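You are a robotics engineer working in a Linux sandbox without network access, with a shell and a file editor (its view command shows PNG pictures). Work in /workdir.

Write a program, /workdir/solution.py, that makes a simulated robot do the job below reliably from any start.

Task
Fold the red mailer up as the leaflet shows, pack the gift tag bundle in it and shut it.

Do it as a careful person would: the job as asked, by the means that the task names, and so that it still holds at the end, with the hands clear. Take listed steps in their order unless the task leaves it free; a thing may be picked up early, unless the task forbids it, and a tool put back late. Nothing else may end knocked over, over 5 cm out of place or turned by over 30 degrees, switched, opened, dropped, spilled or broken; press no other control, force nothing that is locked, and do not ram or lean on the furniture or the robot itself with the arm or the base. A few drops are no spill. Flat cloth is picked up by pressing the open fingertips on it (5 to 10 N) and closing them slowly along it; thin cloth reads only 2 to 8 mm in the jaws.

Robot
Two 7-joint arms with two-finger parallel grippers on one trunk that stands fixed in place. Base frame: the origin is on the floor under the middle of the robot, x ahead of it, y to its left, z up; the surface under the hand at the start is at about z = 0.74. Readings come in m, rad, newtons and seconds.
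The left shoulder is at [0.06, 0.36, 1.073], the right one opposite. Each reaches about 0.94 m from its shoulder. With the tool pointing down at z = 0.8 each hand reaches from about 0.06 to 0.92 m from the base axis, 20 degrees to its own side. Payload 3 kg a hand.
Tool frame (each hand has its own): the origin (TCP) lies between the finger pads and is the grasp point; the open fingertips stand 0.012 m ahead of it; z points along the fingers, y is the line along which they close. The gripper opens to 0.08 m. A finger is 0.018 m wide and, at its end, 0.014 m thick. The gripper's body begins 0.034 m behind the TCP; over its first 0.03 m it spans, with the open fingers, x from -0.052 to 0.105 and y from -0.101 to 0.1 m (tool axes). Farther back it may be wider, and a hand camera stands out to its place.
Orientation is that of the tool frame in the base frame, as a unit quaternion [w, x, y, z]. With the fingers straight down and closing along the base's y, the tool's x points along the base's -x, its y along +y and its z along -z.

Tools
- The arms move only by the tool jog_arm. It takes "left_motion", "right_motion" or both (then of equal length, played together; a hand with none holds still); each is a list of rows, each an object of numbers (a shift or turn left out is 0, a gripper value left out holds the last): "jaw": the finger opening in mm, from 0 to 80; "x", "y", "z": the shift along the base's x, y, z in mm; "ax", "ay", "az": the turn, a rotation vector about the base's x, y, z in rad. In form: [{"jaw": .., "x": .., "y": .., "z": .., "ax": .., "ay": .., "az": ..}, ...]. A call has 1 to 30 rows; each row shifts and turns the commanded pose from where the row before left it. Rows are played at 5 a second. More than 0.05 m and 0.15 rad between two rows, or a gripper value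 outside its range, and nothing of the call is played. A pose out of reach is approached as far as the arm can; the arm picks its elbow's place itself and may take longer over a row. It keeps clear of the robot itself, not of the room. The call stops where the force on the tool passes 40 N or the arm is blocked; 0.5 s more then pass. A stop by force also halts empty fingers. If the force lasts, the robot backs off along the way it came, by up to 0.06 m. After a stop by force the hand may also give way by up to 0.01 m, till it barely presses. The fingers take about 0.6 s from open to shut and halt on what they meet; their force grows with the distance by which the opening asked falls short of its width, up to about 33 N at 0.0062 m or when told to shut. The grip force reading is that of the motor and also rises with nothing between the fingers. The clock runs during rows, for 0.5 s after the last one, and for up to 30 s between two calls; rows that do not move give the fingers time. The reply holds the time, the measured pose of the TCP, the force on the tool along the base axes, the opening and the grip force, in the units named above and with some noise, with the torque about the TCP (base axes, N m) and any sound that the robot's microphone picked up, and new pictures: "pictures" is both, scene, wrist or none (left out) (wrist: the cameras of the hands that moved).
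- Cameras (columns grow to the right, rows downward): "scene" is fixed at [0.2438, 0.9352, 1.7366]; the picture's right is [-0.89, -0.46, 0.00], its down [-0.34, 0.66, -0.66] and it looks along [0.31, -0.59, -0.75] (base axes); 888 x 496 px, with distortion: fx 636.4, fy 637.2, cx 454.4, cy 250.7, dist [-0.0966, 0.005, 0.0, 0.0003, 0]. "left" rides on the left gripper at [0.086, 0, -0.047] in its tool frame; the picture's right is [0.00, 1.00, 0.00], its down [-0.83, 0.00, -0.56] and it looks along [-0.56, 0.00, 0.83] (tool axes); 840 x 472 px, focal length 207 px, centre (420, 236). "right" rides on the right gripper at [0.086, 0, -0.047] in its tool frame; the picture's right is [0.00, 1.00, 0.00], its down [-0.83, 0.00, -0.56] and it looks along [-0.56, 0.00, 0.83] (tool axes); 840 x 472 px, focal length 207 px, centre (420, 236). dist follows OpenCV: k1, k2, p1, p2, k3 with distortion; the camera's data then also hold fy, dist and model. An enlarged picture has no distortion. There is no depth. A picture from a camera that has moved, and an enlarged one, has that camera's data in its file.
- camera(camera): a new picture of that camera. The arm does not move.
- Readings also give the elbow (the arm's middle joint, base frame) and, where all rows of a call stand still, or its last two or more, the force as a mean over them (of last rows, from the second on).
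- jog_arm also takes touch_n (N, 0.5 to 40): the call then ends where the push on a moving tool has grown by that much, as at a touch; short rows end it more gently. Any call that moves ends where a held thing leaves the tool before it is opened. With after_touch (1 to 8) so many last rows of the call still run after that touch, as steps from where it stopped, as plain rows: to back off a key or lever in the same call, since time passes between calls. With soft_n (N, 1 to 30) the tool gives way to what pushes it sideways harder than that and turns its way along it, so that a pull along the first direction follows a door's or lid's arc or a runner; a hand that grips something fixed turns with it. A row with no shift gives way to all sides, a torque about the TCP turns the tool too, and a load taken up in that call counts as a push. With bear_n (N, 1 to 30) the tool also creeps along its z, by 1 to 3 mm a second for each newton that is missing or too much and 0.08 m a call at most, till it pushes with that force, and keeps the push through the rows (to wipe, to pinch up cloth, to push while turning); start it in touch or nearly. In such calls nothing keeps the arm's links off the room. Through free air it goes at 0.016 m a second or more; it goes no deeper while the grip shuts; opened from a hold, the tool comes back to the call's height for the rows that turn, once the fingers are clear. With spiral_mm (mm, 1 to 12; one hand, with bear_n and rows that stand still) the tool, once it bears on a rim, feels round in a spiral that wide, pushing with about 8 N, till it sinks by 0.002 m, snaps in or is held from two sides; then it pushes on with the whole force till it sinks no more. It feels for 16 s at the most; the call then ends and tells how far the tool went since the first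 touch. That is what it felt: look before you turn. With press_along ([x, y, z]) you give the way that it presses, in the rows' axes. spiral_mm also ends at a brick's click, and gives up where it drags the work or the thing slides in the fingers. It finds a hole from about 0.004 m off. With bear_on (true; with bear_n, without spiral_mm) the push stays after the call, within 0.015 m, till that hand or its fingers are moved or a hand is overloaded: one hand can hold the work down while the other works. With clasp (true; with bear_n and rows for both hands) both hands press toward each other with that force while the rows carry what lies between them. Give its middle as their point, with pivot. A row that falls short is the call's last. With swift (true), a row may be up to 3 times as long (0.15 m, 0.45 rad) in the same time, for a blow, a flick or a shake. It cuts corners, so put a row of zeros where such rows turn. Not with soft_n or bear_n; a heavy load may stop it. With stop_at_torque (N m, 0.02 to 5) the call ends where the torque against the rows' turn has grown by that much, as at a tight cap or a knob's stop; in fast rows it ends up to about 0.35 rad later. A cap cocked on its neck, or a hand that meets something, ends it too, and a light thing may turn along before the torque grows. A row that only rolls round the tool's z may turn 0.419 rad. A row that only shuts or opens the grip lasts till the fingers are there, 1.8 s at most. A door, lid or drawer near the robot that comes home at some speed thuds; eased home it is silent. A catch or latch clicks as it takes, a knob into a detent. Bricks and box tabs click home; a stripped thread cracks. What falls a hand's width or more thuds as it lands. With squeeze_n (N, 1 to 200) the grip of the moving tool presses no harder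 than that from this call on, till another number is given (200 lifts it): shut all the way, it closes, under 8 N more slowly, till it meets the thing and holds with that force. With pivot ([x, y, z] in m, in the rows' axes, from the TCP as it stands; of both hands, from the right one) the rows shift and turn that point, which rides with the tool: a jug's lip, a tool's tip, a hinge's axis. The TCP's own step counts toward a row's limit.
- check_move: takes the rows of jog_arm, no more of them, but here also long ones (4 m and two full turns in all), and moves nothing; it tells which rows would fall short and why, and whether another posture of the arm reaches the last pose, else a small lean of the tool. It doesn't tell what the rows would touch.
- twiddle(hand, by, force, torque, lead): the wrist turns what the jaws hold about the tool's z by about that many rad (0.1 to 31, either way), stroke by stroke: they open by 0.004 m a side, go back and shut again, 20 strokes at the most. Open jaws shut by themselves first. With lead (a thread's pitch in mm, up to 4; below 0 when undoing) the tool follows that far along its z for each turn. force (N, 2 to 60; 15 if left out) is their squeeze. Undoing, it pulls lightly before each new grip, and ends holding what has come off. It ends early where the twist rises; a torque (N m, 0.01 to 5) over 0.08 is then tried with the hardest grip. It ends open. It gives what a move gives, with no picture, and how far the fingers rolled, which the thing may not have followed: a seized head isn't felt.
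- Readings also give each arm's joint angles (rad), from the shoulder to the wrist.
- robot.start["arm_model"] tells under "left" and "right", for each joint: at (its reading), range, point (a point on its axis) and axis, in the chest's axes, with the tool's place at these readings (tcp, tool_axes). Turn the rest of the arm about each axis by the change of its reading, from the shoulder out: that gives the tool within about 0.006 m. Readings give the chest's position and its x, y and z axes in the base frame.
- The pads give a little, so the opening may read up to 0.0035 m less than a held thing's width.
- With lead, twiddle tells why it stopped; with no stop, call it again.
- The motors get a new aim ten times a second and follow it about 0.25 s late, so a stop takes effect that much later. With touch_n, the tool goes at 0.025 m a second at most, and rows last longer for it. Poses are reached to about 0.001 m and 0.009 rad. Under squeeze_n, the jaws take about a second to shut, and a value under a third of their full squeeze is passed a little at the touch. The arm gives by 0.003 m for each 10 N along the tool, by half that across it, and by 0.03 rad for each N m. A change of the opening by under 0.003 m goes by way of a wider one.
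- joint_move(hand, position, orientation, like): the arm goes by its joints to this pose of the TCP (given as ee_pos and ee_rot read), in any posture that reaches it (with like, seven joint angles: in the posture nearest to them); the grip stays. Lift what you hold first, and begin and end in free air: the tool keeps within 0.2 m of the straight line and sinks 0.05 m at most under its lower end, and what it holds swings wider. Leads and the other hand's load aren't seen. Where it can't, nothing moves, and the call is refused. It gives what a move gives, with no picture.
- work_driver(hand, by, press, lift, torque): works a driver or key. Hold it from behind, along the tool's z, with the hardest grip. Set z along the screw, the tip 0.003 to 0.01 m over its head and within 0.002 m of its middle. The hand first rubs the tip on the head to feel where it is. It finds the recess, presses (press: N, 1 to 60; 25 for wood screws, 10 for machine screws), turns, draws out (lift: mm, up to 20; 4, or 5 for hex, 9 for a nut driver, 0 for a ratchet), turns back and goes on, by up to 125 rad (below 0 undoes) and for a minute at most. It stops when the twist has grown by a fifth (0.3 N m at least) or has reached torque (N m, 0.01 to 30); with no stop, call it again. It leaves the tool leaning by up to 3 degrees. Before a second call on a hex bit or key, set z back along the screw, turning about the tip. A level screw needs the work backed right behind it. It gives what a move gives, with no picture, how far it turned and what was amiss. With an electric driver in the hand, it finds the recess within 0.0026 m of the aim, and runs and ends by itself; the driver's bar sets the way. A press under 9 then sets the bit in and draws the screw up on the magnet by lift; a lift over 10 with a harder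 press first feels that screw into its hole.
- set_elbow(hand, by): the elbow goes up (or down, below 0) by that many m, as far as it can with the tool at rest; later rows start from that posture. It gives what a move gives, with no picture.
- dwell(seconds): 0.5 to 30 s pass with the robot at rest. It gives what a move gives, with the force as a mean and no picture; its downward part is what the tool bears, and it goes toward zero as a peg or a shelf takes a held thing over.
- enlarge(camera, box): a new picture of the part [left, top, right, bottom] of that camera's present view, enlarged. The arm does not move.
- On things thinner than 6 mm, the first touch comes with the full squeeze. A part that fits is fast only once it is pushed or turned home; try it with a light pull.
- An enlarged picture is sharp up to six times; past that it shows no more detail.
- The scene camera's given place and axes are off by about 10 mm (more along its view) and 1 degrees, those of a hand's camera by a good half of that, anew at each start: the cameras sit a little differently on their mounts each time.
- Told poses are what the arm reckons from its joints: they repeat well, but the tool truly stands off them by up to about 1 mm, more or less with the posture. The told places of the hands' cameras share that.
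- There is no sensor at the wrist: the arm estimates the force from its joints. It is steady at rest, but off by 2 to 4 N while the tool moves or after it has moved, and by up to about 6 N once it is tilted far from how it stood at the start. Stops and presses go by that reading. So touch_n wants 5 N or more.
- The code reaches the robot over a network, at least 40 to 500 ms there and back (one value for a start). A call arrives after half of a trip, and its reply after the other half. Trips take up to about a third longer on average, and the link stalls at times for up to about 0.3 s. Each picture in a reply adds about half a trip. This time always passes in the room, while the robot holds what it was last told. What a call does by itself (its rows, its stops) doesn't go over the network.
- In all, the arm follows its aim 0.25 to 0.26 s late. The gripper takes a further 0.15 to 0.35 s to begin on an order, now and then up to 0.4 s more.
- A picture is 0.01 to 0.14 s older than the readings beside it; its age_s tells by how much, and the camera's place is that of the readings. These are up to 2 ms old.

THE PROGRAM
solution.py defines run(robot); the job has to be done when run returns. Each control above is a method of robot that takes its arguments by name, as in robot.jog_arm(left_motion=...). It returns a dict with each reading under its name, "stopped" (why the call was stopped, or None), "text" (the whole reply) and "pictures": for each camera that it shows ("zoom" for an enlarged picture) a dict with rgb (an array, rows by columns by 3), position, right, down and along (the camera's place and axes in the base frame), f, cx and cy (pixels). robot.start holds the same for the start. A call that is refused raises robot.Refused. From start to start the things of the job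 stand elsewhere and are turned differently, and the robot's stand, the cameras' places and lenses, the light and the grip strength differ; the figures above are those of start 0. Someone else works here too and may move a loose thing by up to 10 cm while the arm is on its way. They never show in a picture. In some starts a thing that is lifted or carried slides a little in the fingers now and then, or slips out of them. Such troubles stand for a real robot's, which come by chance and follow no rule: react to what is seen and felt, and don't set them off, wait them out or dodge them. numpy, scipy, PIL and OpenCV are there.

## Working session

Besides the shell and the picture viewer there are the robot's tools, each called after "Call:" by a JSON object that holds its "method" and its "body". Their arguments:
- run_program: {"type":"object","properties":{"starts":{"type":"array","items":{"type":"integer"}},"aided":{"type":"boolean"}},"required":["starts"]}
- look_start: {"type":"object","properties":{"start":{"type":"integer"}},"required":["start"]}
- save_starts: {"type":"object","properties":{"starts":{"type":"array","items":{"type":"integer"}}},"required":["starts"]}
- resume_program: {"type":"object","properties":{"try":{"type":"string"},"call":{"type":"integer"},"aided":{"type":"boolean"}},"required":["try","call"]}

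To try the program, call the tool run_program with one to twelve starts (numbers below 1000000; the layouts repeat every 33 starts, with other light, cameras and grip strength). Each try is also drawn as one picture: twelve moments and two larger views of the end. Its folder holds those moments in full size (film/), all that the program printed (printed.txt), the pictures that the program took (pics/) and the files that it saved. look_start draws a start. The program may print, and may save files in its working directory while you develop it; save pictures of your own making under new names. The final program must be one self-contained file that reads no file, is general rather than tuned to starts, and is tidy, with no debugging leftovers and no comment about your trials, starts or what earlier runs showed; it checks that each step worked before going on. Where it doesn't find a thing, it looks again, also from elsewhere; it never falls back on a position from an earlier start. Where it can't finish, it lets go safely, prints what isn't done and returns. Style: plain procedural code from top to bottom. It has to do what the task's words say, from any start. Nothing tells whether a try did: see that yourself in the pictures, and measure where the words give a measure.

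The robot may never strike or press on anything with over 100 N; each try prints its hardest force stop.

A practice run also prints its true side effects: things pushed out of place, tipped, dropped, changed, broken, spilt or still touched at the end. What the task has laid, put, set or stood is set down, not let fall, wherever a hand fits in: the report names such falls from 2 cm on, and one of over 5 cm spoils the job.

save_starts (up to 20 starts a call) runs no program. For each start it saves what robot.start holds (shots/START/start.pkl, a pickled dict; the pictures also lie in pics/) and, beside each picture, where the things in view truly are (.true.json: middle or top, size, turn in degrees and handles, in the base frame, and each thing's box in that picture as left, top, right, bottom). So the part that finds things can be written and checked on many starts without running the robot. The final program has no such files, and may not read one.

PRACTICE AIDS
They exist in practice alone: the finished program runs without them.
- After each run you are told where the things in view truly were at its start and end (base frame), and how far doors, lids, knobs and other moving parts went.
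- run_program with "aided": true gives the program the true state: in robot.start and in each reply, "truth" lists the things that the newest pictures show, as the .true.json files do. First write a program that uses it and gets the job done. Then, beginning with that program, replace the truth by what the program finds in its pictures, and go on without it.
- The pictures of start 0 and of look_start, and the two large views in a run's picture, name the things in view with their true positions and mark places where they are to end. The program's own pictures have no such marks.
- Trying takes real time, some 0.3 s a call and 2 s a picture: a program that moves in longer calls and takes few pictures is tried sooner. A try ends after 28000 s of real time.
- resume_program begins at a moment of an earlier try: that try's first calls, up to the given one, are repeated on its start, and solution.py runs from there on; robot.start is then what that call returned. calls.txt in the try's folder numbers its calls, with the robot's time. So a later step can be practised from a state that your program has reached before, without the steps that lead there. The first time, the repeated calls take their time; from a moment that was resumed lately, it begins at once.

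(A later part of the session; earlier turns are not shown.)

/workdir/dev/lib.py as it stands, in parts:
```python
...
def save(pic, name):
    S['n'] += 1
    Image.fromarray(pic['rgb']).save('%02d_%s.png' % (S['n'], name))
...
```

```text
truly, at the end (base frame, m): red mailer middle [0.608, 0.017, 0.741], turned 0.0 degrees; gift tag bundle middle [0.61, 0.019, 0.753], turned -90.0 degrees; red mailer inside top [0.607, 0.021, 0.742], turned 0.0 degrees; brush tree middle [0.662, 0.685, 0.78], turned -90.0 degrees; lamp post middle [0.567, 0.705, 0.778], turned -90.0 degrees; brush tree middle [0.747, 0.675, 0.78], turned -90.0 degrees; little snowman middle [0.547, 0.795, 0.77], turned -90.0 degrees; red mailer front wall middle [0.608, -0.037, 0.766], turned to 89.3 degrees (shut 90.0, open 0.0); red mailer tuck flap middle [0.608, -0.035, 0.765], turned to 88.4 degrees (shut 90.0, open 0.0); red mailer right front ear middle [0.691, -0.013, 0.765], turned to 89.5 degrees (shut 90.0, open 0.0); red mailer left front ear middle [0.524, -0.014, 0.765], turned to 89.5 degrees (shut 90.0, open 0.0); red mailer lid middle [0.608, 0.017, 0.789], turned to 91.1 degrees (shut 90.0, open 0.0); red mailer right wall top middle [0.691, 0.018, 0.791], turned to 87.8 degrees (shut 90.0, open 0.0); red mailer right lid wing middle [0.682, 0.016, 0.771], turned to 99.9 degrees (shut 90.0, open 0.0); red mailer left wall top middle [0.524, 0.016, 0.791], turned to 89.0 degrees (shut 90.0, open 0.0); red mailer right inner wall middle [0.688, 0.018, 0.767], turned to 91.4 degrees (shut 90.0, open 0.0)
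truly, parts that move: red mailer left inner wall turns from 90 (shut) to 0 (open) degrees: 0 at the start, 0 to 102.7 on the way, 90.2 at the end; red mailer left wall top turns from 90 (shut) to 0 (open) degrees: 0 at the start, 0 to 101.8 on the way, 89 at the end; red mailer left outer wall turns from 90 (shut) to 0 (open) degrees: -0 at the start, -0 to 90.4 on the way, 89.5 at the end; red mailer left front ear turns from 90 (shut) to 0 (open) degrees: -0 at the start, -67.7 to 161.5 on the way, 89.5 at the end; red mailer right inner wall turns from 90 (shut) to 0 (open) degrees: 0 at the start, 0 to 109.1 on the way, 91.4 at the end; red mailer right wall top turns from 90 (shut) to 0 (open) degrees: 0 at the start, 0 to 102.2 on the way, 87.8 at the end; red mailer left back ear turns from 90 (shut) to 0 (open) degrees: 0 at the start, -31.9 to 150.5 on the way, 89.5 at the end; red mailer right outer wall turns from 90 (shut) to 0 (open) degrees: -0 at the start, -0 to 90.4 on the way, 89.5 at the end
The mailer is folded, packed and shut.

start 160: the program ran to its end; ended at 667 s after 300 calls; force stops 0; side effects: none; picture: runs/092_start160/film.png
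truly, at the start (base frame, m): red mailer middle [0.621, 0.175, 0.741], turned -87.0 degrees; gift tag bundle middle [0.712, -0.157, 0.751], turned -124.0 degrees; red mailer inside top [0.625, 0.175, 0.742], turned -87.0 degrees; red mailer left inner wall middle [0.613, 0.34, 0.741], turned to 0.0 degrees (shut 90.0, open 0.0); red mailer left wall top middle [0.614, 0.313, 0.741], turned to 0.0 degrees (shut 90.0, open 0.0); red mailer left outer wall middle [0.615, 0.286, 0.741], turned to -0.0 degrees (shut 90.0, open 0.0); red mailer left front ear middle [0.539, 0.278, 0.741], turned to -0.0 degrees (shut 90.0, open 0.0); red mailer left back ear middle [0.692, 0.285, 0.741], turned to 0.0 degrees (shut 90.0, open 0.0); red mailer front wall middle [0.542, 0.171, 0.741], turned to 0.0 degrees (shut 90.0, open 0.0); red mailer left lid wing middle [0.774, 0.278, 0.741], turned to 0.0 degrees (shut 90.0, open 0.0); red mailer back wall middle [0.699, 0.178, 0.741], turned to -0.0 degrees (shut 90.0, open 0.0); red mailer right inner wall middle [0.628, 0.01, 0.741], turned to 0.0 degrees (shut 90.0, open 0.0); red mailer right front ear middle [0.549, 0.065, 0.741], turned to -0.0 degrees (shut 90.0, open 0.0); red mailer right wall top middle [0.627, 0.037, 0.741], turned to 0.0 degrees (shut 90.0, open 0.0); red mailer lid middle [0.776, 0.182, 0.741], turned to -0.0 degrees (shut 90.0, open 0.0); red mailer right outer wall middle [0.626, 0.064, 0.741], turned to -0.0 degrees (shut 90.0, open 0.0)
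truly, at the end (base frame, m): red mailer middle [0.613, 0.015, 0.741], turned -1.0 degrees; gift tag bundle middle [0.615, 0.015, 0.753], turned -91.0 degrees; red mailer inside top [0.613, 0.019, 0.742], turned -1.0 degrees; reindeer hind leg middle [0.652, -0.54, 0.754], turned -90.0 degrees; brush tree middle [0.662, 0.785, 0.78], turned -90.0 degrees; reindeer foreleg middle [0.652, -0.597, 0.754], turned -90.0 degrees; lamp post middle [0.567, 0.805, 0.778], turned -90.0 degrees; brush tree middle [0.747, 0.775, 0.78], turned -90.0 degrees; red mailer front wall middle [0.613, -0.038, 0.766], turned to 89.4 degrees (shut 90.0, open 0.0); red mailer tuck flap middle [0.613, -0.036, 0.765], turned to 88.3 degrees (shut 90.0, open 0.0); ribbed rest middle [0.652, -0.625, 0.746], turned 0.0 degrees; red mailer right front ear middle [0.697, -0.016, 0.765], turned to 89.5 degrees (shut 90.0, open 0.0); red mailer left front ear middle [0.529, -0.014, 0.765], turned to 89.5 degrees (shut 90.0, open 0.0); red mailer lid middle [0.613, 0.016, 0.789], turned to 91.2 degrees (shut 90.0, open 0.0); red mailer right wall top middle [0.697, 0.014, 0.791], turned to 87.8 degrees (shut 90.0, open 0.0); red mailer right lid wing middle [0.687, 0.013, 0.771], turned to 102.1 degrees (shut 90.0, open 0.0)
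truly, parts that move: red mailer left inner wall turns from 90 (shut) to 0 (open) degrees: 0 at the start, 0 to 107.1 on the way, 88.5 at the end; red mailer left wall top turns from 90 (shut) to 0 (open) degrees: 0 at the start, -0.3 to 99.3 on the way, 90.6 at the end; red mailer left outer wall turns from 90 (shut) to 0 (open) degrees: -0 at the start, -0 to 90.5 on the way, 89.5 at the end; red mailer left front ear turns from 90 (shut) to 0 (open) degrees: -0 at the start, -71.5 to 158.4 on the way, 89.5 at the end; red mailer left back ear turns from 90 (shut) to 0 (open) degrees: 0 at the start, -27.5 to 150 on the way, 89.5 at the end; red mailer front wall turns from 90 (shut) to 0 (open) degrees: 0 at the start, -0.1 to 161.1 on the way, 89.4 at the end; red mailer left lid wing turns from 90 (shut) to 0 (open) degrees: 0 at the start, 0 to 172 on the way, 99.8 at the end; red mailer back wall turns from 90 (shut) to 0 (open) degrees: -0 at the start, -0.1 to 152.8 on the way, 91.1 at the end
The mailer is folded, packed and shut.

start 161: the program ran to its end; ended at 757 s after 304 calls; force stops 0; side effects: none; picture: runs/092_start161/film.png
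truly, at the start (base frame, m): red mailer middle [0.61, 0.027, 0.741], turned -78.0 degrees; gift tag bundle middle [0.72, -0.236, 0.751], turned -47.0 degrees; red mailer inside top [0.614, 0.027, 0.742], turned -78.0 degrees; red mailer left wall top middle [0.583, 0.162, 0.741], turned to 0.0 degrees (shut 90.0, open 0.0); red mailer left outer wall middle [0.588, 0.135, 0.741], turned to -0.0 degrees (shut 90.0, open 0.0); red mailer left back ear middle [0.664, 0.146, 0.741], turned to 0.0 degrees (shut 90.0, open 0.0); red mailer left inner wall middle [0.577, 0.188, 0.741], turned to 0.0 degrees (shut 90.0, open 0.0); red mailer left front ear middle [0.514, 0.116, 0.741], turned to -0.0 degrees (shut 90.0, open 0.0); red mailer left lid wing middle [0.746, 0.152, 0.741], turned to 0.0 degrees (shut 90.0, open 0.0); red mailer back wall middle [0.687, 0.042, 0.741], turned to -0.0 degrees (shut 90.0, open 0.0); red mailer front wall middle [0.534, 0.011, 0.741], turned to 0.0 degrees (shut 90.0, open 0.0); red mailer lid middle [0.763, 0.058, 0.741], turned to -0.0 degrees (shut 90.0, open 0.0); red mailer right front ear middle [0.557, -0.093, 0.741], turned to -0.0 degrees (shut 90.0, open 0.0); red mailer right inner wall middle [0.644, -0.135, 0.741], turned to 0.0 degrees (shut 90.0, open 0.0); red mailer tuck flap middle [0.836, 0.073, 0.741], turned to -0.0 degrees (shut 90.0, open 0.0); red mailer right wall top middle [0.638, -0.109, 0.741], turned to 0.0 degrees (shut 90.0, open 0.0)
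truly, at the end (base frame, m): red mailer middle [0.611, 0.017, 0.741], turned -1.0 degrees; gift tag bundle middle [0.613, 0.019, 0.753], turned 87.0 degrees; red mailer inside top [0.611, 0.021, 0.742], turned -1.0 degrees; reindeer hind leg middle [0.652, -0.54, 0.754], turned -90.0 degrees; brush tree middle [0.662, 0.785, 0.78], turned -90.0 degrees; reindeer foreleg middle [0.652, -0.597, 0.754], turned -90.0 degrees; lamp post middle [0.567, 0.805, 0.778], turned -90.0 degrees; red mailer front wall middle [0.61, -0.037, 0.766], turned to 89.2 degrees (shut 90.0, open 0.0); brush tree middle [0.747, 0.775, 0.78], turned -90.0 degrees; red mailer tuck flap middle [0.611, -0.035, 0.765], turned to 88.5 degrees (shut 90.0, open 0.0); ribbed rest middle [0.652, -0.625, 0.746], turned 0.0 degrees; red mailer right front ear middle [0.694, -0.015, 0.765], turned to 89.5 degrees (shut 90.0, open 0.0); reindeer hind leg middle [0.652, -0.654, 0.754], turned -90.0 degrees; red mailer lid middle [0.611, 0.017, 0.789], turned to 91.0 degrees (shut 90.0, open 0.0); red mailer left front ear middle [0.527, -0.013, 0.765], turned to 89.5 degrees (shut 90.0, open 0.0); red mailer right wall top middle [0.695, 0.016, 0.791], turned to 88.7 degrees (shut 90.0, open 0.0)
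truly, parts that move: red mailer left wall top turns from 90 (shut) to 0 (open) degrees: 0 at the start, -0.2 to 89.4 on the way, 87 at the end; red mailer left outer wall turns from 90 (shut) to 0 (open) degrees: -0 at the start, -0 to 90.5 on the way, 89.5 at the end; red mailer left back ear turns from 90 (shut) to 0 (open) degrees: 0 at the start, -27.5 to 149.5 on the way, 89.5 at the end; red mailer left inner wall turns from 90 (shut) to 0 (open) degrees: 0 at the start, -0.1 to 104.4 on the way, 92.2 at the end; red mailer left front ear turns from 90 (shut) to 0 (open) degrees: -0 at the start, -69.8 to 161.3 on the way, 89.5 at the end; red mailer left lid wing turns from 90 (shut) to 0 (open) degrees: 0 at the start, 0 to 172 on the way, 100.1 at the end; red mailer back wall turns from 90 (shut) to 0 (open) degrees: -0 at the start, -0 to 152.8 on the way, 91.2 at the end; red mailer front wall turns from 90 (shut) to 0 (open) degrees: 0 at the start, -0.3 to 160.8 on the way, 89.2 at the end
The mailer is folded, packed and shut.

start 163: the program ran to its end; ended at 770 s after 304 calls; force stops 0; side effects: none; picture: runs/092_start163/film.png
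truly, at the start (base frame, m): red mailer middle [0.538, 0.059, 0.741], turned -108.0 degrees; gift tag bundle middle [0.729, -0.124, 0.751], turned 63.0 degrees; red mailer inside top [0.542, 0.058, 0.742], turned -108.0 degrees; red mailer right inner wall middle [0.488, -0.098, 0.741], turned to 0.0 degrees (shut 90.0, open 0.0); red mailer right wall top middle [0.496, -0.073, 0.741], turned to 0.0 degrees (shut 90.0, open 0.0); red mailer left inner wall middle [0.589, 0.216, 0.741], turned to 0.0 degrees (shut 90.0, open 0.0); red mailer left wall top middle [0.581, 0.191, 0.741], turned to 0.0 degrees (shut 90.0, open 0.0); red mailer right outer wall middle [0.504, -0.047, 0.741], turned to -0.0 degrees (shut 90.0, open 0.0); red mailer left outer wall middle [0.572, 0.165, 0.741], turned to -0.0 degrees (shut 90.0, open 0.0); red mailer right back ear middle [0.579, -0.066, 0.741], turned to 0.0 degrees (shut 90.0, open 0.0); red mailer left front ear middle [0.498, 0.184, 0.741], turned to -0.0 degrees (shut 90.0, open 0.0); red mailer left back ear middle [0.644, 0.137, 0.741], turned to 0.0 degrees (shut 90.0, open 0.0); red mailer right front ear middle [0.433, -0.019, 0.741], turned to -0.0 degrees (shut 90.0, open 0.0); red mailer right lid wing middle [0.659, -0.081, 0.741], turned to 0.0 degrees (shut 90.0, open 0.0); red mailer left lid wing middle [0.718, 0.102, 0.741], turned to 0.0 degrees (shut 90.0, open 0.0); red mailer front wall middle [0.464, 0.083, 0.741], turned to 0.0 degrees (shut 90.0, open 0.0)
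truly, at the end (base frame, m): red mailer middle [0.56, 0.016, 0.741], turned 0.0 degrees; gift tag bundle middle [0.56, 0.02, 0.753], turned 90.0 degrees; red mailer inside top [0.56, 0.02, 0.742], turned 0.0 degrees; reindeer hind leg middle [0.602, -0.54, 0.754], turned -90.0 degrees; brush tree middle [0.612, 0.785, 0.78], turned -90.0 degrees; brush tree middle [0.697, 0.775, 0.78], turned -90.0 degrees; lamp post middle [0.517, 0.805, 0.778], turned -90.0 degrees; red mailer front wall middle [0.56, -0.038, 0.766], turned to 89.3 degrees (shut 90.0, open 0.0); red mailer tuck flap middle [0.56, -0.036, 0.765], turned to 88.4 degrees (shut 90.0, open 0.0); ribbed rest middle [0.602, -0.625, 0.746], turned 0.0 degrees; red mailer right front ear middle [0.643, -0.015, 0.765], turned to 89.5 degrees (shut 90.0, open 0.0); red mailer right wall top middle [0.644, 0.016, 0.791], turned to 87.6 degrees (shut 90.0, open 0.0); red mailer lid middle [0.56, 0.016, 0.789], turned to 91.1 degrees (shut 90.0, open 0.0); red mailer right lid wing middle [0.634, 0.015, 0.771], turned to 100.7 degrees (shut 90.0, open 0.0); red mailer right inner wall middle [0.641, 0.016, 0.767], turned to 91.6 degrees (shut 90.0, open 0.0); red mailer right outer wall middle [0.646, 0.016, 0.766], turned to 89.5 degrees (shut 90.0, open 0.0)
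truly, parts that move: red mailer right inner wall turns from 90 (shut) to 0 (open) degrees: 0 at the start, 0 to 99 on the way, 91.6 at the end; red mailer right wall top turns from 90 (shut) to 0 (open) degrees: 0 at the start, 0 to 102.5 on the way, 87.6 at the end; red mailer left inner wall turns from 90 (shut) to 0 (open) degrees: 0 at the start, 0 to 100 on the way, 91.3 at the end; red mailer left wall top turns from 90 (shut) to 0 (open) degrees: 0 at the start, 0 to 100.3 on the way, 87.9 at the end; red mailer right outer wall turns from 90 (shut) to 0 (open) degrees: -0 at the start, -0 to 90.5 on the way, 89.5 at the end; red mailer left outer wall turns from 90 (shut) to 0 (open) degrees: -0 at the start, -0 to 90.4 on the way, 89.5 at the end; red mailer right back ear turns from 90 (shut) to 0 (open) degrees: 0 at the start, -14.5 to 150.5 on the way, 89.5 at the end; red mailer left front ear turns from 90 (shut) to 0 (open) degrees: -0 at the start, -69.4 to 158.6 on the way, 89.5 at the end
The mailer is folded, packed and shut.

start 164: the program ran to its end; ended at 827 s after 364 calls; force stops 0; side effects: none; picture: runs/092_start164/film.png
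truly, at the start (base frame, m): red mailer middle [0.707, 0.117, 0.741], turned 25.0 degrees; gift tag bundle middle [0.839, -0.082, 0.751], turned 45.0 degrees; red mailer inside top [0.706, 0.121, 0.742], turned 25.0 degrees; red mailer tuck flap middle [0.61, 0.326, 0.741], turned to -0.0 degrees (shut 90.0, open 0.0); red mailer left lid wing middle [0.554, 0.22, 0.741], turned to 0.0 degrees (shut 90.0, open 0.0); red mailer lid middle [0.642, 0.258, 0.741], turned to -0.0 degrees (shut 90.0, open 0.0); red mailer right lid wing middle [0.728, 0.301, 0.741], turned to 0.0 degrees (shut 90.0, open 0.0); red mailer back wall middle [0.674, 0.188, 0.741], turned to -0.0 degrees (shut 90.0, open 0.0); red mailer left back ear middle [0.578, 0.142, 0.741], turned to 0.0 degrees (shut 90.0, open 0.0); red mailer right back ear middle [0.771, 0.232, 0.741], turned to 0.0 degrees (shut 90.0, open 0.0); red mailer left front ear middle [0.643, 0.002, 0.741], turned to -0.0 degrees (shut 90.0, open 0.0); red mailer left inner wall middle [0.558, 0.047, 0.741], turned to -0.0 degrees (shut 90.0, open 0.0); red mailer left outer wall middle [0.607, 0.07, 0.741], turned to -0.0 degrees (shut 90.0, open 0.0); red mailer left wall top middle [0.582, 0.059, 0.741], turned to -0.0 degrees (shut 90.0, open 0.0); red mailer right outer wall middle [0.808, 0.164, 0.741], turned to -0.0 degrees (shut 90.0, open 0.0); red mailer front wall middle [0.74, 0.046, 0.741], turned to 0.0 degrees (shut 90.0, open 0.0)
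truly, at the end (base frame, m): red mailer middle [0.713, 0.014, 0.741], turned 0.0 degrees; gift tag bundle middle [0.712, 0.018, 0.753], turned 91.0 degrees; red mailer inside top [0.713, 0.018, 0.742], turned 0.0 degrees; reindeer hind leg middle [0.752, -0.49, 0.754], turned -90.0 degrees; reindeer foreleg middle [0.752, -0.547, 0.754], turned -90.0 degrees; ribbed rest middle [0.752, -0.575, 0.746], turned 0.0 degrees; red mailer front wall middle [0.712, -0.04, 0.766], turned to 89.5 degrees (shut 90.0, open 0.0); red mailer tuck flap middle [0.713, -0.038, 0.765], turned to 88.1 degrees (shut 90.0, open 0.0); reindeer hind leg middle [0.752, -0.604, 0.754], turned -90.0 degrees; red mailer left front ear middle [0.629, -0.016, 0.765], turned to 89.5 degrees (shut 90.0, open 0.0); red mailer left wall top middle [0.629, 0.015, 0.791], turned to 89.4 degrees (shut 90.0, open 0.0); lamp post middle [0.667, 0.855, 0.778], turned -90.0 degrees; red mailer left lid wing middle [0.638, 0.014, 0.771], turned to 100.4 degrees (shut 90.0, open 0.0); red mailer lid middle [0.713, 0.014, 0.789], turned to 91.3 degrees (shut 90.0, open 0.0); red mailer left inner wall middle [0.632, 0.015, 0.767], turned to 89.7 degrees (shut 90.0, open 0.0); red mailer left outer wall middle [0.627, 0.015, 0.766], turned to 89.5 degrees (shut 90.0, open 0.0)
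truly, parts that move: red mailer tuck flap turns from 90 (shut) to 0 (open) degrees: -0 at the start, -0 to 111 on the way, 88.1 at the end; red mailer left lid wing turns from 90 (shut) to 0 (open) degrees: 0 at the start, 0 to 172 on the way, 100.4 at the end; red mailer lid turns from 90 (shut) to 0 (open) degrees: -0 at the start, -42.5 to 91.3 on the way, 91.3 at the end; red mailer right lid wing turns from 90 (shut) to 0 (open) degrees: 0 at the start, -0.8 to 172 on the way, 99.9 at the end; red mailer back wall turns from 90 (shut) to 0 (open) degrees: -0 at the start, -0.1 to 153.6 on the way, 90.9 at the end; red mailer left back ear turns from 90 (shut) to 0 (open) degrees: 0 at the start, -30.3 to 150.7 on the way, 89.5 at the end; red mailer right back ear turns from 90 (shut) to 0 (open) degrees: 0 at the start, -12.6 to 151.6 on the way, 89.5 at the end; red mailer left front ear turns from 90 (shut) to 0 (open) degrees: -0 at the start, -71.6 to 160.9 on the way, 89.5 at the end
The mailer is folded, packed and shut.

start 165: the program ran to its end; ended at 771 s after 357 calls; force stops 0; side effects: none; picture: runs/092_start165/film.png
truly, at the start (base frame, m): red mailer middle [0.653, 0.206, 0.741], turned -4.0 degrees; gift tag bundle middle [0.577, -0.008, 0.751], turned 180.0 degrees; red mailer inside top [0.653, 0.21, 0.742], turned -4.0 degrees; red mailer left front ear middle [0.542, 0.136, 0.741], turned to -0.0 degrees (shut 90.0, open 0.0); red mailer front wall middle [0.648, 0.128, 0.741], turned to 0.0 degrees (shut 90.0, open 0.0); red mailer left inner wall middle [0.488, 0.216, 0.741], turned to 0.0 degrees (shut 90.0, open 0.0); red mailer left back ear middle [0.551, 0.289, 0.741], turned to 0.0 degrees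 (shut 90.0, open 0.0); red mailer left wall top middle [0.515, 0.214, 0.741], turned to 0.0 degrees (shut 90.0, open 0.0); red mailer left lid wing middle [0.567, 0.369, 0.741], turned to 0.0 degrees (shut 90.0, open 0.0); red mailer left outer wall middle [0.542, 0.213, 0.741], turned to -0.0 degrees (shut 90.0, open 0.0); red mailer right front ear middle [0.754, 0.122, 0.741], turned to -0.0 degrees (shut 90.0, open 0.0); red mailer back wall middle [0.658, 0.284, 0.741], turned to -0.0 degrees (shut 90.0, open 0.0); red mailer lid middle [0.662, 0.361, 0.741], turned to -0.0 degrees (shut 90.0, open 0.0); red mailer tuck flap middle [0.667, 0.435, 0.741], turned to -0.0 degrees (shut 90.0, open 0.0); reindeer hind leg middle [0.652, -0.44, 0.754], turned -90.0 degrees
truly, at the end (base frame, m): red mailer middle [0.609, 0.015, 0.741], turned 0.0 degrees; gift tag bundle middle [0.609, 0.015, 0.753], turned -90.0 degrees; red mailer inside top [0.609, 0.019, 0.742], turned 0.0 degrees; reindeer hind leg middle [0.652, -0.44, 0.754], turned -90.0 degrees; reindeer foreleg middle [0.652, -0.497, 0.754], turned -90.0 degrees; ribbed rest middle [0.652, -0.525, 0.746], turned 0.0 degrees; reindeer hind leg middle [0.652, -0.554, 0.754], turned -90.0 degrees; reindeer foreleg middle [0.652, -0.611, 0.754], turned -90.0 degrees; red mailer front wall middle [0.609, -0.038, 0.766], turned to 89.2 degrees (shut 90.0, open 0.0); red mailer tuck flap middle [0.609, -0.036, 0.765], turned to 88.5 degrees (shut 90.0, open 0.0); red mailer right front ear middle [0.693, -0.016, 0.765], turned to 89.5 degrees (shut 90.0, open 0.0); red mailer left front ear middle [0.526, -0.015, 0.765], turned to 89.5 degrees (shut 90.0, open 0.0); red mailer lid middle [0.609, 0.015, 0.789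], turned to 91.0 degrees (shut 90.0, open 0.0); red mailer right wall top middle [0.693, 0.015, 0.791], turned to 88.2 degrees (shut 90.0, open 0.0); red mailer right lid wing middle [0.684, 0.014, 0.771], turned to 99.3 degrees (shut 90.0, open 0.0); red mailer left wall top middle [0.526, 0.016, 0.791], turned to 88.7 degrees (shut 90.0, open 0.0)
truly, parts that move: red mailer left front ear turns from 90 (shut) to 0 (open) degrees: -0 at the start, -59.2 to 161.5 on the way, 89.5 at the end; red mailer front wall turns from 90 (shut) to 0 (open) degrees: 0 at the start, -4 to 157.8 on the way, 89.2 at the end; red mailer left inner wall turns from 90 (shut) to 0 (open) degrees: 0 at the start, -0.2 to 104.8 on the way, 90.4 at the end; red mailer left back ear turns from 90 (shut) to 0 (open) degrees: 0 at the start, -29.8 to 149.4 on the way, 89.5 at the end; red mailer left wall top turns from 90 (shut) to 0 (open) degrees: 0 at the start, -0.1 to 93.2 on the way, 88.7 at the end; red mailer left lid wing turns from 90 (shut) to 0 (open) degrees: 0 at the start, 0 to 172 on the way, 99.6 at the end; red mailer left outer wall turns from 90 (shut) to 0 (open) degrees: -0 at the start, -0 to 90.5 on the way, 89.5 at the end; red mailer right front ear turns from 90 (shut) to 0 (open) degrees: -0 at the start, -59.2 to 160.4 on the way, 89.5 at the end
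The mailer is folded, packed and shut.

start 166: the program ran to its end; ended at 733 s after 314 calls; force stops 0; side effects: none; picture: runs/092_start166/film.png
truly, at the start (base frame, m): red mailer middle [0.579, 0.161, 0.741], turned -94.0 degrees; gift tag bundle middle [0.718, -0.128, 0.751], turned -59.0 degrees; red mailer inside top [0.583, 0.161, 0.742], turned -94.0 degrees; red mailer left front ear middle [0.509, 0.272, 0.741], turned to -0.0 degrees (shut 90.0, open 0.0); red mailer left wall top middle [0.588, 0.299, 0.741], turned to 0.0 degrees (shut 90.0, open 0.0); red mailer left outer wall middle [0.587, 0.272, 0.741], turned to -0.0 degrees (shut 90.0, open 0.0); red mailer left inner wall middle [0.59, 0.326, 0.741], turned to 0.0 degrees (shut 90.0, open 0.0); red mailer front wall middle [0.501, 0.166, 0.741], turned to 0.0 degrees (shut 90.0, open 0.0); red mailer left back ear middle [0.663, 0.262, 0.741], turned to 0.0 degrees (shut 90.0, open 0.0); red mailer right front ear middle [0.496, 0.06, 0.741], turned to -0.0 degrees (shut 90.0, open 0.0); red mailer back wall middle [0.658, 0.156, 0.741], turned to -0.0 degrees (shut 90.0, open 0.0); red mailer right inner wall middle [0.569, -0.004, 0.741], turned to 0.0 degrees (shut 90.0, open 0.0); red mailer right wall top middle [0.57, 0.023, 0.741], turned to 0.0 degrees (shut 90.0, open 0.0); red mailer right outer wall middle [0.572, 0.05, 0.741], turned to -0.0 degrees (shut 90.0, open 0.0); red mailer left lid wing middle [0.743, 0.247, 0.741], turned to 0.0 degrees (shut 90.0, open 0.0); reindeer hind leg middle [0.602, -0.49, 0.754], turned -90.0 degrees
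truly, at the end (base frame, m): red mailer middle [0.559, 0.016, 0.741], turned 0.0 degrees; gift tag bundle middle [0.561, 0.019, 0.753], turned 88.0 degrees; red mailer inside top [0.559, 0.02, 0.742], turned 0.0 degrees; reindeer hind leg middle [0.602, -0.49, 0.754], turned -90.0 degrees; reindeer foreleg middle [0.602, -0.547, 0.754], turned -90.0 degrees; ribbed rest middle [0.602, -0.575, 0.746], turned 0.0 degrees; red mailer front wall middle [0.559, -0.038, 0.766], turned to 89.2 degrees (shut 90.0, open 0.0); red mailer tuck flap middle [0.559, -0.036, 0.765], turned to 88.4 degrees (shut 90.0, open 0.0); brush tree middle [0.612, 0.835, 0.78], turned -90.0 degrees; red mailer right front ear middle [0.643, -0.015, 0.765], turned to 89.5 degrees (shut 90.0, open 0.0); brush tree middle [0.697, 0.825, 0.78], turned -90.0 degrees; red mailer right wall top middle [0.643, 0.016, 0.791], turned to 87.6 degrees (shut 90.0, open 0.0); red mailer lid middle [0.559, 0.016, 0.789], turned to 91.1 degrees (shut 90.0, open 0.0); red mailer right lid wing middle [0.634, 0.015, 0.771], turned to 98.5 degrees (shut 90.0, open 0.0); red mailer right inner wall middle [0.64, 0.016, 0.767], turned to 91.6 degrees (shut 90.0, open 0.0); lamp post middle [0.517, 0.855, 0.778], turned -90.0 degrees
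truly, parts that move: red mailer left front ear turns from 90 (shut) to 0 (open) degrees: -0 at the start, -71.6 to 161.5 on the way, 89.5 at the end; red mailer left wall top turns from 90 (shut) to 0 (open) degrees: 0 at the start, 0 to 101.9 on the way, 89.3 at the end; red mailer left outer wall turns from 90 (shut) to 0 (open) degrees: -0 at the start, -0.1 to 90.4 on the way, 89.5 at the end; red mailer left inner wall turns from 90 (shut) to 0 (open) degrees: 0 at the start, -0.1 to 101.3 on the way, 89.9 at the end; red mailer front wall turns from 90 (shut) to 0 (open) degrees: 0 at the start, -0.4 to 161.2 on the way, 89.2 at the end; red mailer left back ear turns from 90 (shut) to 0 (open) degrees: 0 at the start, -30.2 to 149.8 on the way, 89.5 at the end; red mailer right front ear turns from 90 (shut) to 0 (open) degrees: -0 at the start, -71.3 to 159 on the way, 89.5 at the end; red mailer back wall turns from 90 (shut) to 0 (open) degrees: -0 at the start, -0.2 to 153.6 on the way, 91.2 at the end
The mailer is folded, packed and shut.
```

```bash
cd /workdir && cat > dev/ends.py <<'E'
import sys, glob
from PIL import Image, ImageDraw
runs = sorted(glob.glob('/workdir/runs/%s_start*' % sys.argv[1])); W, H = 300, 220
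m = Image.new('RGB', (4 * W, (len(runs) + 3) // 4 * H))
for i, r in enumerate(runs):
    im = Image.open(sorted(glob.glob(r + '/pics/*_right.png'))[-2]).convert('RGB').crop((290, 90, 550, 280)).resize((W, H), Image.LANCZOS)
    ImageDraw.Draw(im).text((3, 3), r.split('start')[-1], fill='yellow'); m.paste(im, (i % 4 * W, i // 4 * H))
m.save('/tmp/m.png')
E
python dev/ends.py 092
```

```text
(no output)
```

View /tmp/m.png

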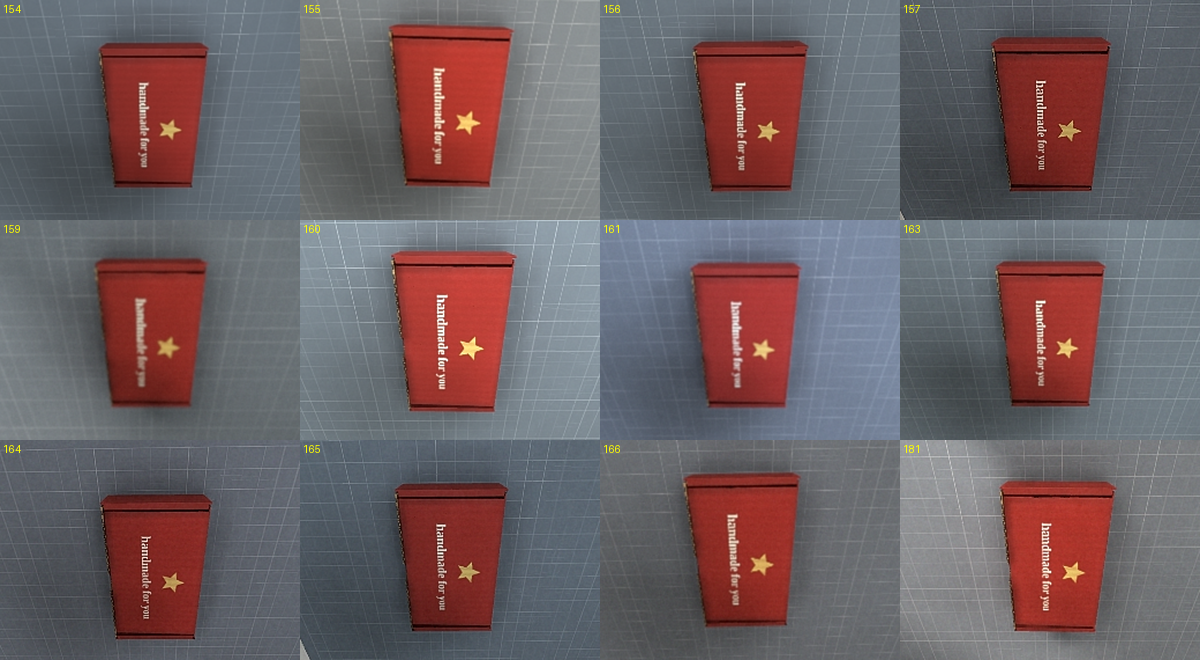

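Call:
{"method": "run_program", "body": {"starts": [167,168,169,170,171,172,173,174,175,176,177,178]}}

```text
start 167: the program ran to its end; ended at 772 s after 341 calls; force stops 0; side effects: none; picture: runs/093_start167/film.png
truly, at the start (base frame, m): red mailer middle [0.529, 0.229, 0.741], turned 25.0 degrees; gift tag bundle middle [0.725, 0.016, 0.751], turned -122.0 degrees; red mailer inside top [0.528, 0.232, 0.742], turned 25.0 degrees; red mailer left front ear middle [0.465, 0.114, 0.741], turned to -0.0 degrees (shut 90.0, open 0.0); red mailer front wall middle [0.562, 0.158, 0.741], turned to 0.0 degrees (shut 90.0, open 0.0); red mailer left outer wall middle [0.429, 0.182, 0.741], turned to -0.0 degrees (shut 90.0, open 0.0); red mailer left wall top middle [0.404, 0.17, 0.741], turned to -0.0 degrees (shut 90.0, open 0.0); red mailer left lid wing middle [0.375, 0.331, 0.741], turned to 0.0 degrees (shut 90.0, open 0.0); red mailer left inner wall middle [0.38, 0.159, 0.741], turned to -0.0 degrees (shut 90.0, open 0.0); red mailer lid middle [0.463, 0.37, 0.741], turned to -0.0 degrees (shut 90.0, open 0.0); red mailer left back ear middle [0.4, 0.253, 0.741], turned to 0.0 degrees (shut 90.0, open 0.0); red mailer tuck flap middle [0.432, 0.437, 0.741], turned to 0.0 degrees (shut 90.0, open 0.0); red mailer right front ear middle [0.658, 0.204, 0.741], turned to -0.0 degrees (shut 90.0, open 0.0); red mailer back wall middle [0.496, 0.3, 0.741], turned to -0.0 degrees (shut 90.0, open 0.0); red mailer right lid wing middle [0.549, 0.412, 0.741], turned to 0.0 degrees (shut 90.0, open 0.0); red mailer right back ear middle [0.593, 0.344, 0.741], turned to 0.0 degrees (shut 90.0, open 0.0)
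truly, at the end (base frame, m): red mailer middle [0.562, 0.018, 0.741], turned 0.0 degrees; gift tag bundle middle [0.562, 0.021, 0.753], turned -90.0 degrees; red mailer inside top [0.562, 0.022, 0.742], turned 0.0 degrees; reindeer hind leg middle [0.602, -0.439, 0.754], turned -90.0 degrees; reindeer foreleg middle [0.602, -0.497, 0.754], turned -90.0 degrees; ribbed rest middle [0.602, -0.525, 0.746], turned 0.0 degrees; reindeer hind leg middle [0.602, -0.553, 0.754], turned -90.0 degrees; reindeer foreleg middle [0.602, -0.611, 0.754], turned -90.0 degrees; red mailer front wall middle [0.561, -0.036, 0.766], turned to 89.5 degrees (shut 90.0, open 0.0); red mailer tuck flap middle [0.562, -0.034, 0.765], turned to 88.1 degrees (shut 90.0, open 0.0); red mailer right front ear middle [0.645, -0.013, 0.765], turned to 89.5 degrees (shut 90.0, open 0.0); red mailer right wall top middle [0.645, 0.018, 0.791], turned to 89.4 degrees (shut 90.0, open 0.0); red mailer lid middle [0.562, 0.018, 0.789], turned to 91.4 degrees (shut 90.0, open 0.0); red mailer right lid wing middle [0.636, 0.017, 0.771], turned to 100.1 degrees (shut 90.0, open 0.0); red mailer right inner wall middle [0.643, 0.018, 0.767], turned to 89.8 degrees (shut 90.0, open 0.0); red mailer right outer wall middle [0.648, 0.018, 0.766], turned to 89.5 degrees (shut 90.0, open 0.0)
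truly, parts that move: red mailer left front ear turns from 90 (shut) to 0 (open) degrees: -0 at the start, -69.4 to 159.2 on the way, 89.5 at the end; red mailer front wall turns from 90 (shut) to 0 (open) degrees: 0 at the start, -0.3 to 160.6 on the way, 89.5 at the end; red mailer left outer wall turns from 90 (shut) to 0 (open) degrees: -0 at the start, -0 to 90.5 on the way, 89.5 at the end; red mailer left wall top turns from 90 (shut) to 0 (open) degrees: -0 at the start, -0 to 91.7 on the way, 89.4 at the end; red mailer left lid wing turns from 90 (shut) to 0 (open) degrees: 0 at the start, 0 to 172 on the way, 99.7 at the end; red mailer left inner wall turns from 90 (shut) to 0 (open) degrees: -0 at the start, -0 to 101.7 on the way, 89.8 at the end; red mailer lid turns from 90 (shut) to 0 (open) degrees: -0 at the start, -41.7 to 91.4 on the way, 91.4 at the end; red mailer left back ear turns from 90 (shut) to 0 (open) degrees: 0 at the start, -30.5 to 150.5 on the way, 89.5 at the end
The mailer is folded, packed and shut.

start 168: the program ran to its end; ended at 746 s after 302 calls; force stops 0; side effects: none; picture: runs/093_start168/film.png
truly, at the start (base frame, m): red mailer middle [0.59, -0.023, 0.741], turned -94.0 degrees; gift tag bundle middle [0.798, -0.225, 0.751], turned -57.0 degrees; red mailer inside top [0.594, -0.023, 0.742], turned -94.0 degrees; red mailer left inner wall middle [0.6, 0.142, 0.741], turned to 0.0 degrees (shut 90.0, open 0.0); red mailer left wall top middle [0.599, 0.115, 0.741], turned to 0.0 degrees (shut 90.0, open 0.0); red mailer left outer wall middle [0.597, 0.088, 0.741], turned to -0.0 degrees (shut 90.0, open 0.0); red mailer left back ear middle [0.674, 0.079, 0.741], turned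 to 0.0 degrees (shut 90.0, open 0.0); red mailer left front ear middle [0.52, 0.088, 0.741], turned to -0.0 degrees (shut 90.0, open 0.0); red mailer right inner wall middle [0.58, -0.188, 0.741], turned to 0.0 degrees (shut 90.0, open 0.0); red mailer left lid wing middle [0.754, 0.063, 0.741], turned to 0.0 degrees (shut 90.0, open 0.0); red mailer right wall top middle [0.582, -0.161, 0.741], turned to 0.0 degrees (shut 90.0, open 0.0); red mailer right front ear middle [0.507, -0.124, 0.741], turned to -0.0 degrees (shut 90.0, open 0.0); red mailer right outer wall middle [0.583, -0.134, 0.741], turned to -0.0 degrees (shut 90.0, open 0.0); red mailer back wall middle [0.669, -0.028, 0.741], turned to -0.0 degrees (shut 90.0, open 0.0); red mailer right back ear middle [0.66, -0.134, 0.741], turned to 0.0 degrees (shut 90.0, open 0.0); red mailer front wall middle [0.512, -0.018, 0.741], turned to 0.0 degrees (shut 90.0, open 0.0)
truly, at the end (base frame, m): red mailer middle [0.61, 0.017, 0.741], turned 0.0 degrees; gift tag bundle middle [0.611, 0.018, 0.753], turned 89.0 degrees; red mailer inside top [0.61, 0.021, 0.742], turned 0.0 degrees; brush tree middle [0.662, 0.735, 0.78], turned -90.0 degrees; lamp post middle [0.567, 0.755, 0.778], turned -90.0 degrees; brush tree middle [0.747, 0.725, 0.78], turned -90.0 degrees; reindeer hind leg middle [0.652, -0.589, 0.754], turned -90.0 degrees; red mailer front wall middle [0.609, -0.037, 0.766], turned to 89.4 degrees (shut 90.0, open 0.0); red mailer tuck flap middle [0.61, -0.035, 0.765], turned to 88.2 degrees (shut 90.0, open 0.0); red mailer right front ear middle [0.693, -0.015, 0.765], turned to 89.5 degrees (shut 90.0, open 0.0); reindeer foreleg middle [0.652, -0.647, 0.754], turned -90.0 degrees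; red mailer left front ear middle [0.526, -0.013, 0.765], turned to 89.5 degrees (shut 90.0, open 0.0); red mailer lid middle [0.61, 0.017, 0.789], turned to 91.2 degrees (shut 90.0, open 0.0); little snowman middle [0.547, 0.845, 0.77], turned -90.0 degrees; red mailer right wall top middle [0.694, 0.016, 0.791], turned to 87.9 degrees (shut 90.0, open 0.0); red mailer right lid wing middle [0.684, 0.015, 0.771], turned to 100.3 degrees (shut 90.0, open 0.0)
truly, parts that move: red mailer left inner wall turns from 90 (shut) to 0 (open) degrees: 0 at the start, 0 to 108.1 on the way, 90.5 at the end; red mailer left wall top turns from 90 (shut) to 0 (open) degrees: 0 at the start, 0 to 103.1 on the way, 88.7 at the end; red mailer left outer wall turns from 90 (shut) to 0 (open) degrees: -0 at the start, -0 to 90.5 on the way, 89.5 at the end; red mailer left back ear turns from 90 (shut) to 0 (open) degrees: 0 at the start, -28.5 to 151.7 on the way, 89.5 at the end; red mailer left front ear turns from 90 (shut) to 0 (open) degrees: -0 at the start, -71.8 to 158.8 on the way, 89.5 at the end; red mailer right inner wall turns from 90 (shut) to 0 (open) degrees: 0 at the start, -0.1 to 98.8 on the way, 91.3 at the end; red mailer left lid wing turns from 90 (shut) to 0 (open) degrees: 0 at the start, 0 to 172 on the way, 100.5 at the end; red mailer right wall top turns from 90 (shut) to 0 (open) degrees: 0 at the start, -0.1 to 100.6 on the way, 87.9 at the end
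The mailer is folded, packed and shut.

start 169: the program ran to its end; ended at 739 s after 340 calls; force stops 1, the hardest at 40 N; side effects: none; picture: runs/093_start169/film.png
truly, at the start (base frame, m): red mailer middle [0.604, 0.182, 0.741], turned -116.0 degrees; gift tag bundle middle [0.683, -0.028, 0.752], turned -109.0 degrees; red mailer inside top [0.608, 0.18, 0.742], turned -116.0 degrees; red mailer left front ear middle [0.582, 0.312, 0.741], turned to -0.0 degrees (shut 90.0, open 0.0); red mailer front wall middle [0.534, 0.216, 0.741], turned to -0.0 degrees (shut 90.0, open 0.0); red mailer left outer wall middle [0.653, 0.282, 0.741], turned to -0.0 degrees (shut 90.0, open 0.0); red mailer left wall top middle [0.665, 0.306, 0.741], turned to 0.0 degrees (shut 90.0, open 0.0); red mailer left inner wall middle [0.677, 0.33, 0.741], turned to 0.0 degrees (shut 90.0, open 0.0); red mailer right lid wing middle [0.704, 0.026, 0.741], turned to -0.0 degrees (shut 90.0, open 0.0); red mailer right front ear middle [0.488, 0.12, 0.741], turned to -0.0 degrees (shut 90.0, open 0.0); red mailer right inner wall middle [0.532, 0.034, 0.741], turned to 0.0 degrees (shut 90.0, open 0.0); red mailer right back ear middle [0.626, 0.052, 0.741], turned to 0.0 degrees (shut 90.0, open 0.0); reindeer hind leg middle [0.602, -0.44, 0.754], turned -90.0 degrees; red mailer right wall top middle [0.543, 0.058, 0.741], turned to 0.0 degrees (shut 90.0, open 0.0); red mailer left back ear middle [0.72, 0.244, 0.741], turned to 0.0 degrees (shut 90.0, open 0.0); red mailer right outer wall middle [0.555, 0.082, 0.741], turned to 0.0 degrees (shut 90.0, open 0.0)
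truly, at the end (base frame, m): red mailer middle [0.561, 0.015, 0.741], turned 0.0 degrees; gift tag bundle middle [0.564, 0.018, 0.753], turned -90.0 degrees; red mailer inside top [0.561, 0.019, 0.742], turned 0.0 degrees; reindeer hind leg middle [0.602, -0.44, 0.754], turned -90.0 degrees; reindeer foreleg middle [0.602, -0.497, 0.754], turned -90.0 degrees; ribbed rest middle [0.602, -0.525, 0.746], turned 0.0 degrees; reindeer hind leg middle [0.602, -0.554, 0.754], turned -90.0 degrees; red mailer front wall middle [0.561, -0.039, 0.766], turned to 89.4 degrees (shut 90.0, open 0.0); red mailer tuck flap middle [0.561, -0.037, 0.765], turned to 88.2 degrees (shut 90.0, open 0.0); red mailer right front ear middle [0.644, -0.016, 0.765], turned to 89.5 degrees (shut 90.0, open 0.0); red mailer right wall top middle [0.645, 0.014, 0.791], turned to 88.1 degrees (shut 90.0, open 0.0); red mailer lid middle [0.561, 0.015, 0.789], turned to 91.3 degrees (shut 90.0, open 0.0); red mailer right lid wing middle [0.636, 0.013, 0.771], turned to 98.6 degrees (shut 90.0, open 0.0); red mailer right inner wall middle [0.642, 0.014, 0.767], turned to 91.1 degrees (shut 90.0, open 0.0); red mailer right outer wall middle [0.647, 0.014, 0.766], turned to 89.5 degrees (shut 90.0, open 0.0); red mailer left front ear middle [0.477, -0.015, 0.765], turned to 89.5 degrees (shut 90.0, open 0.0)
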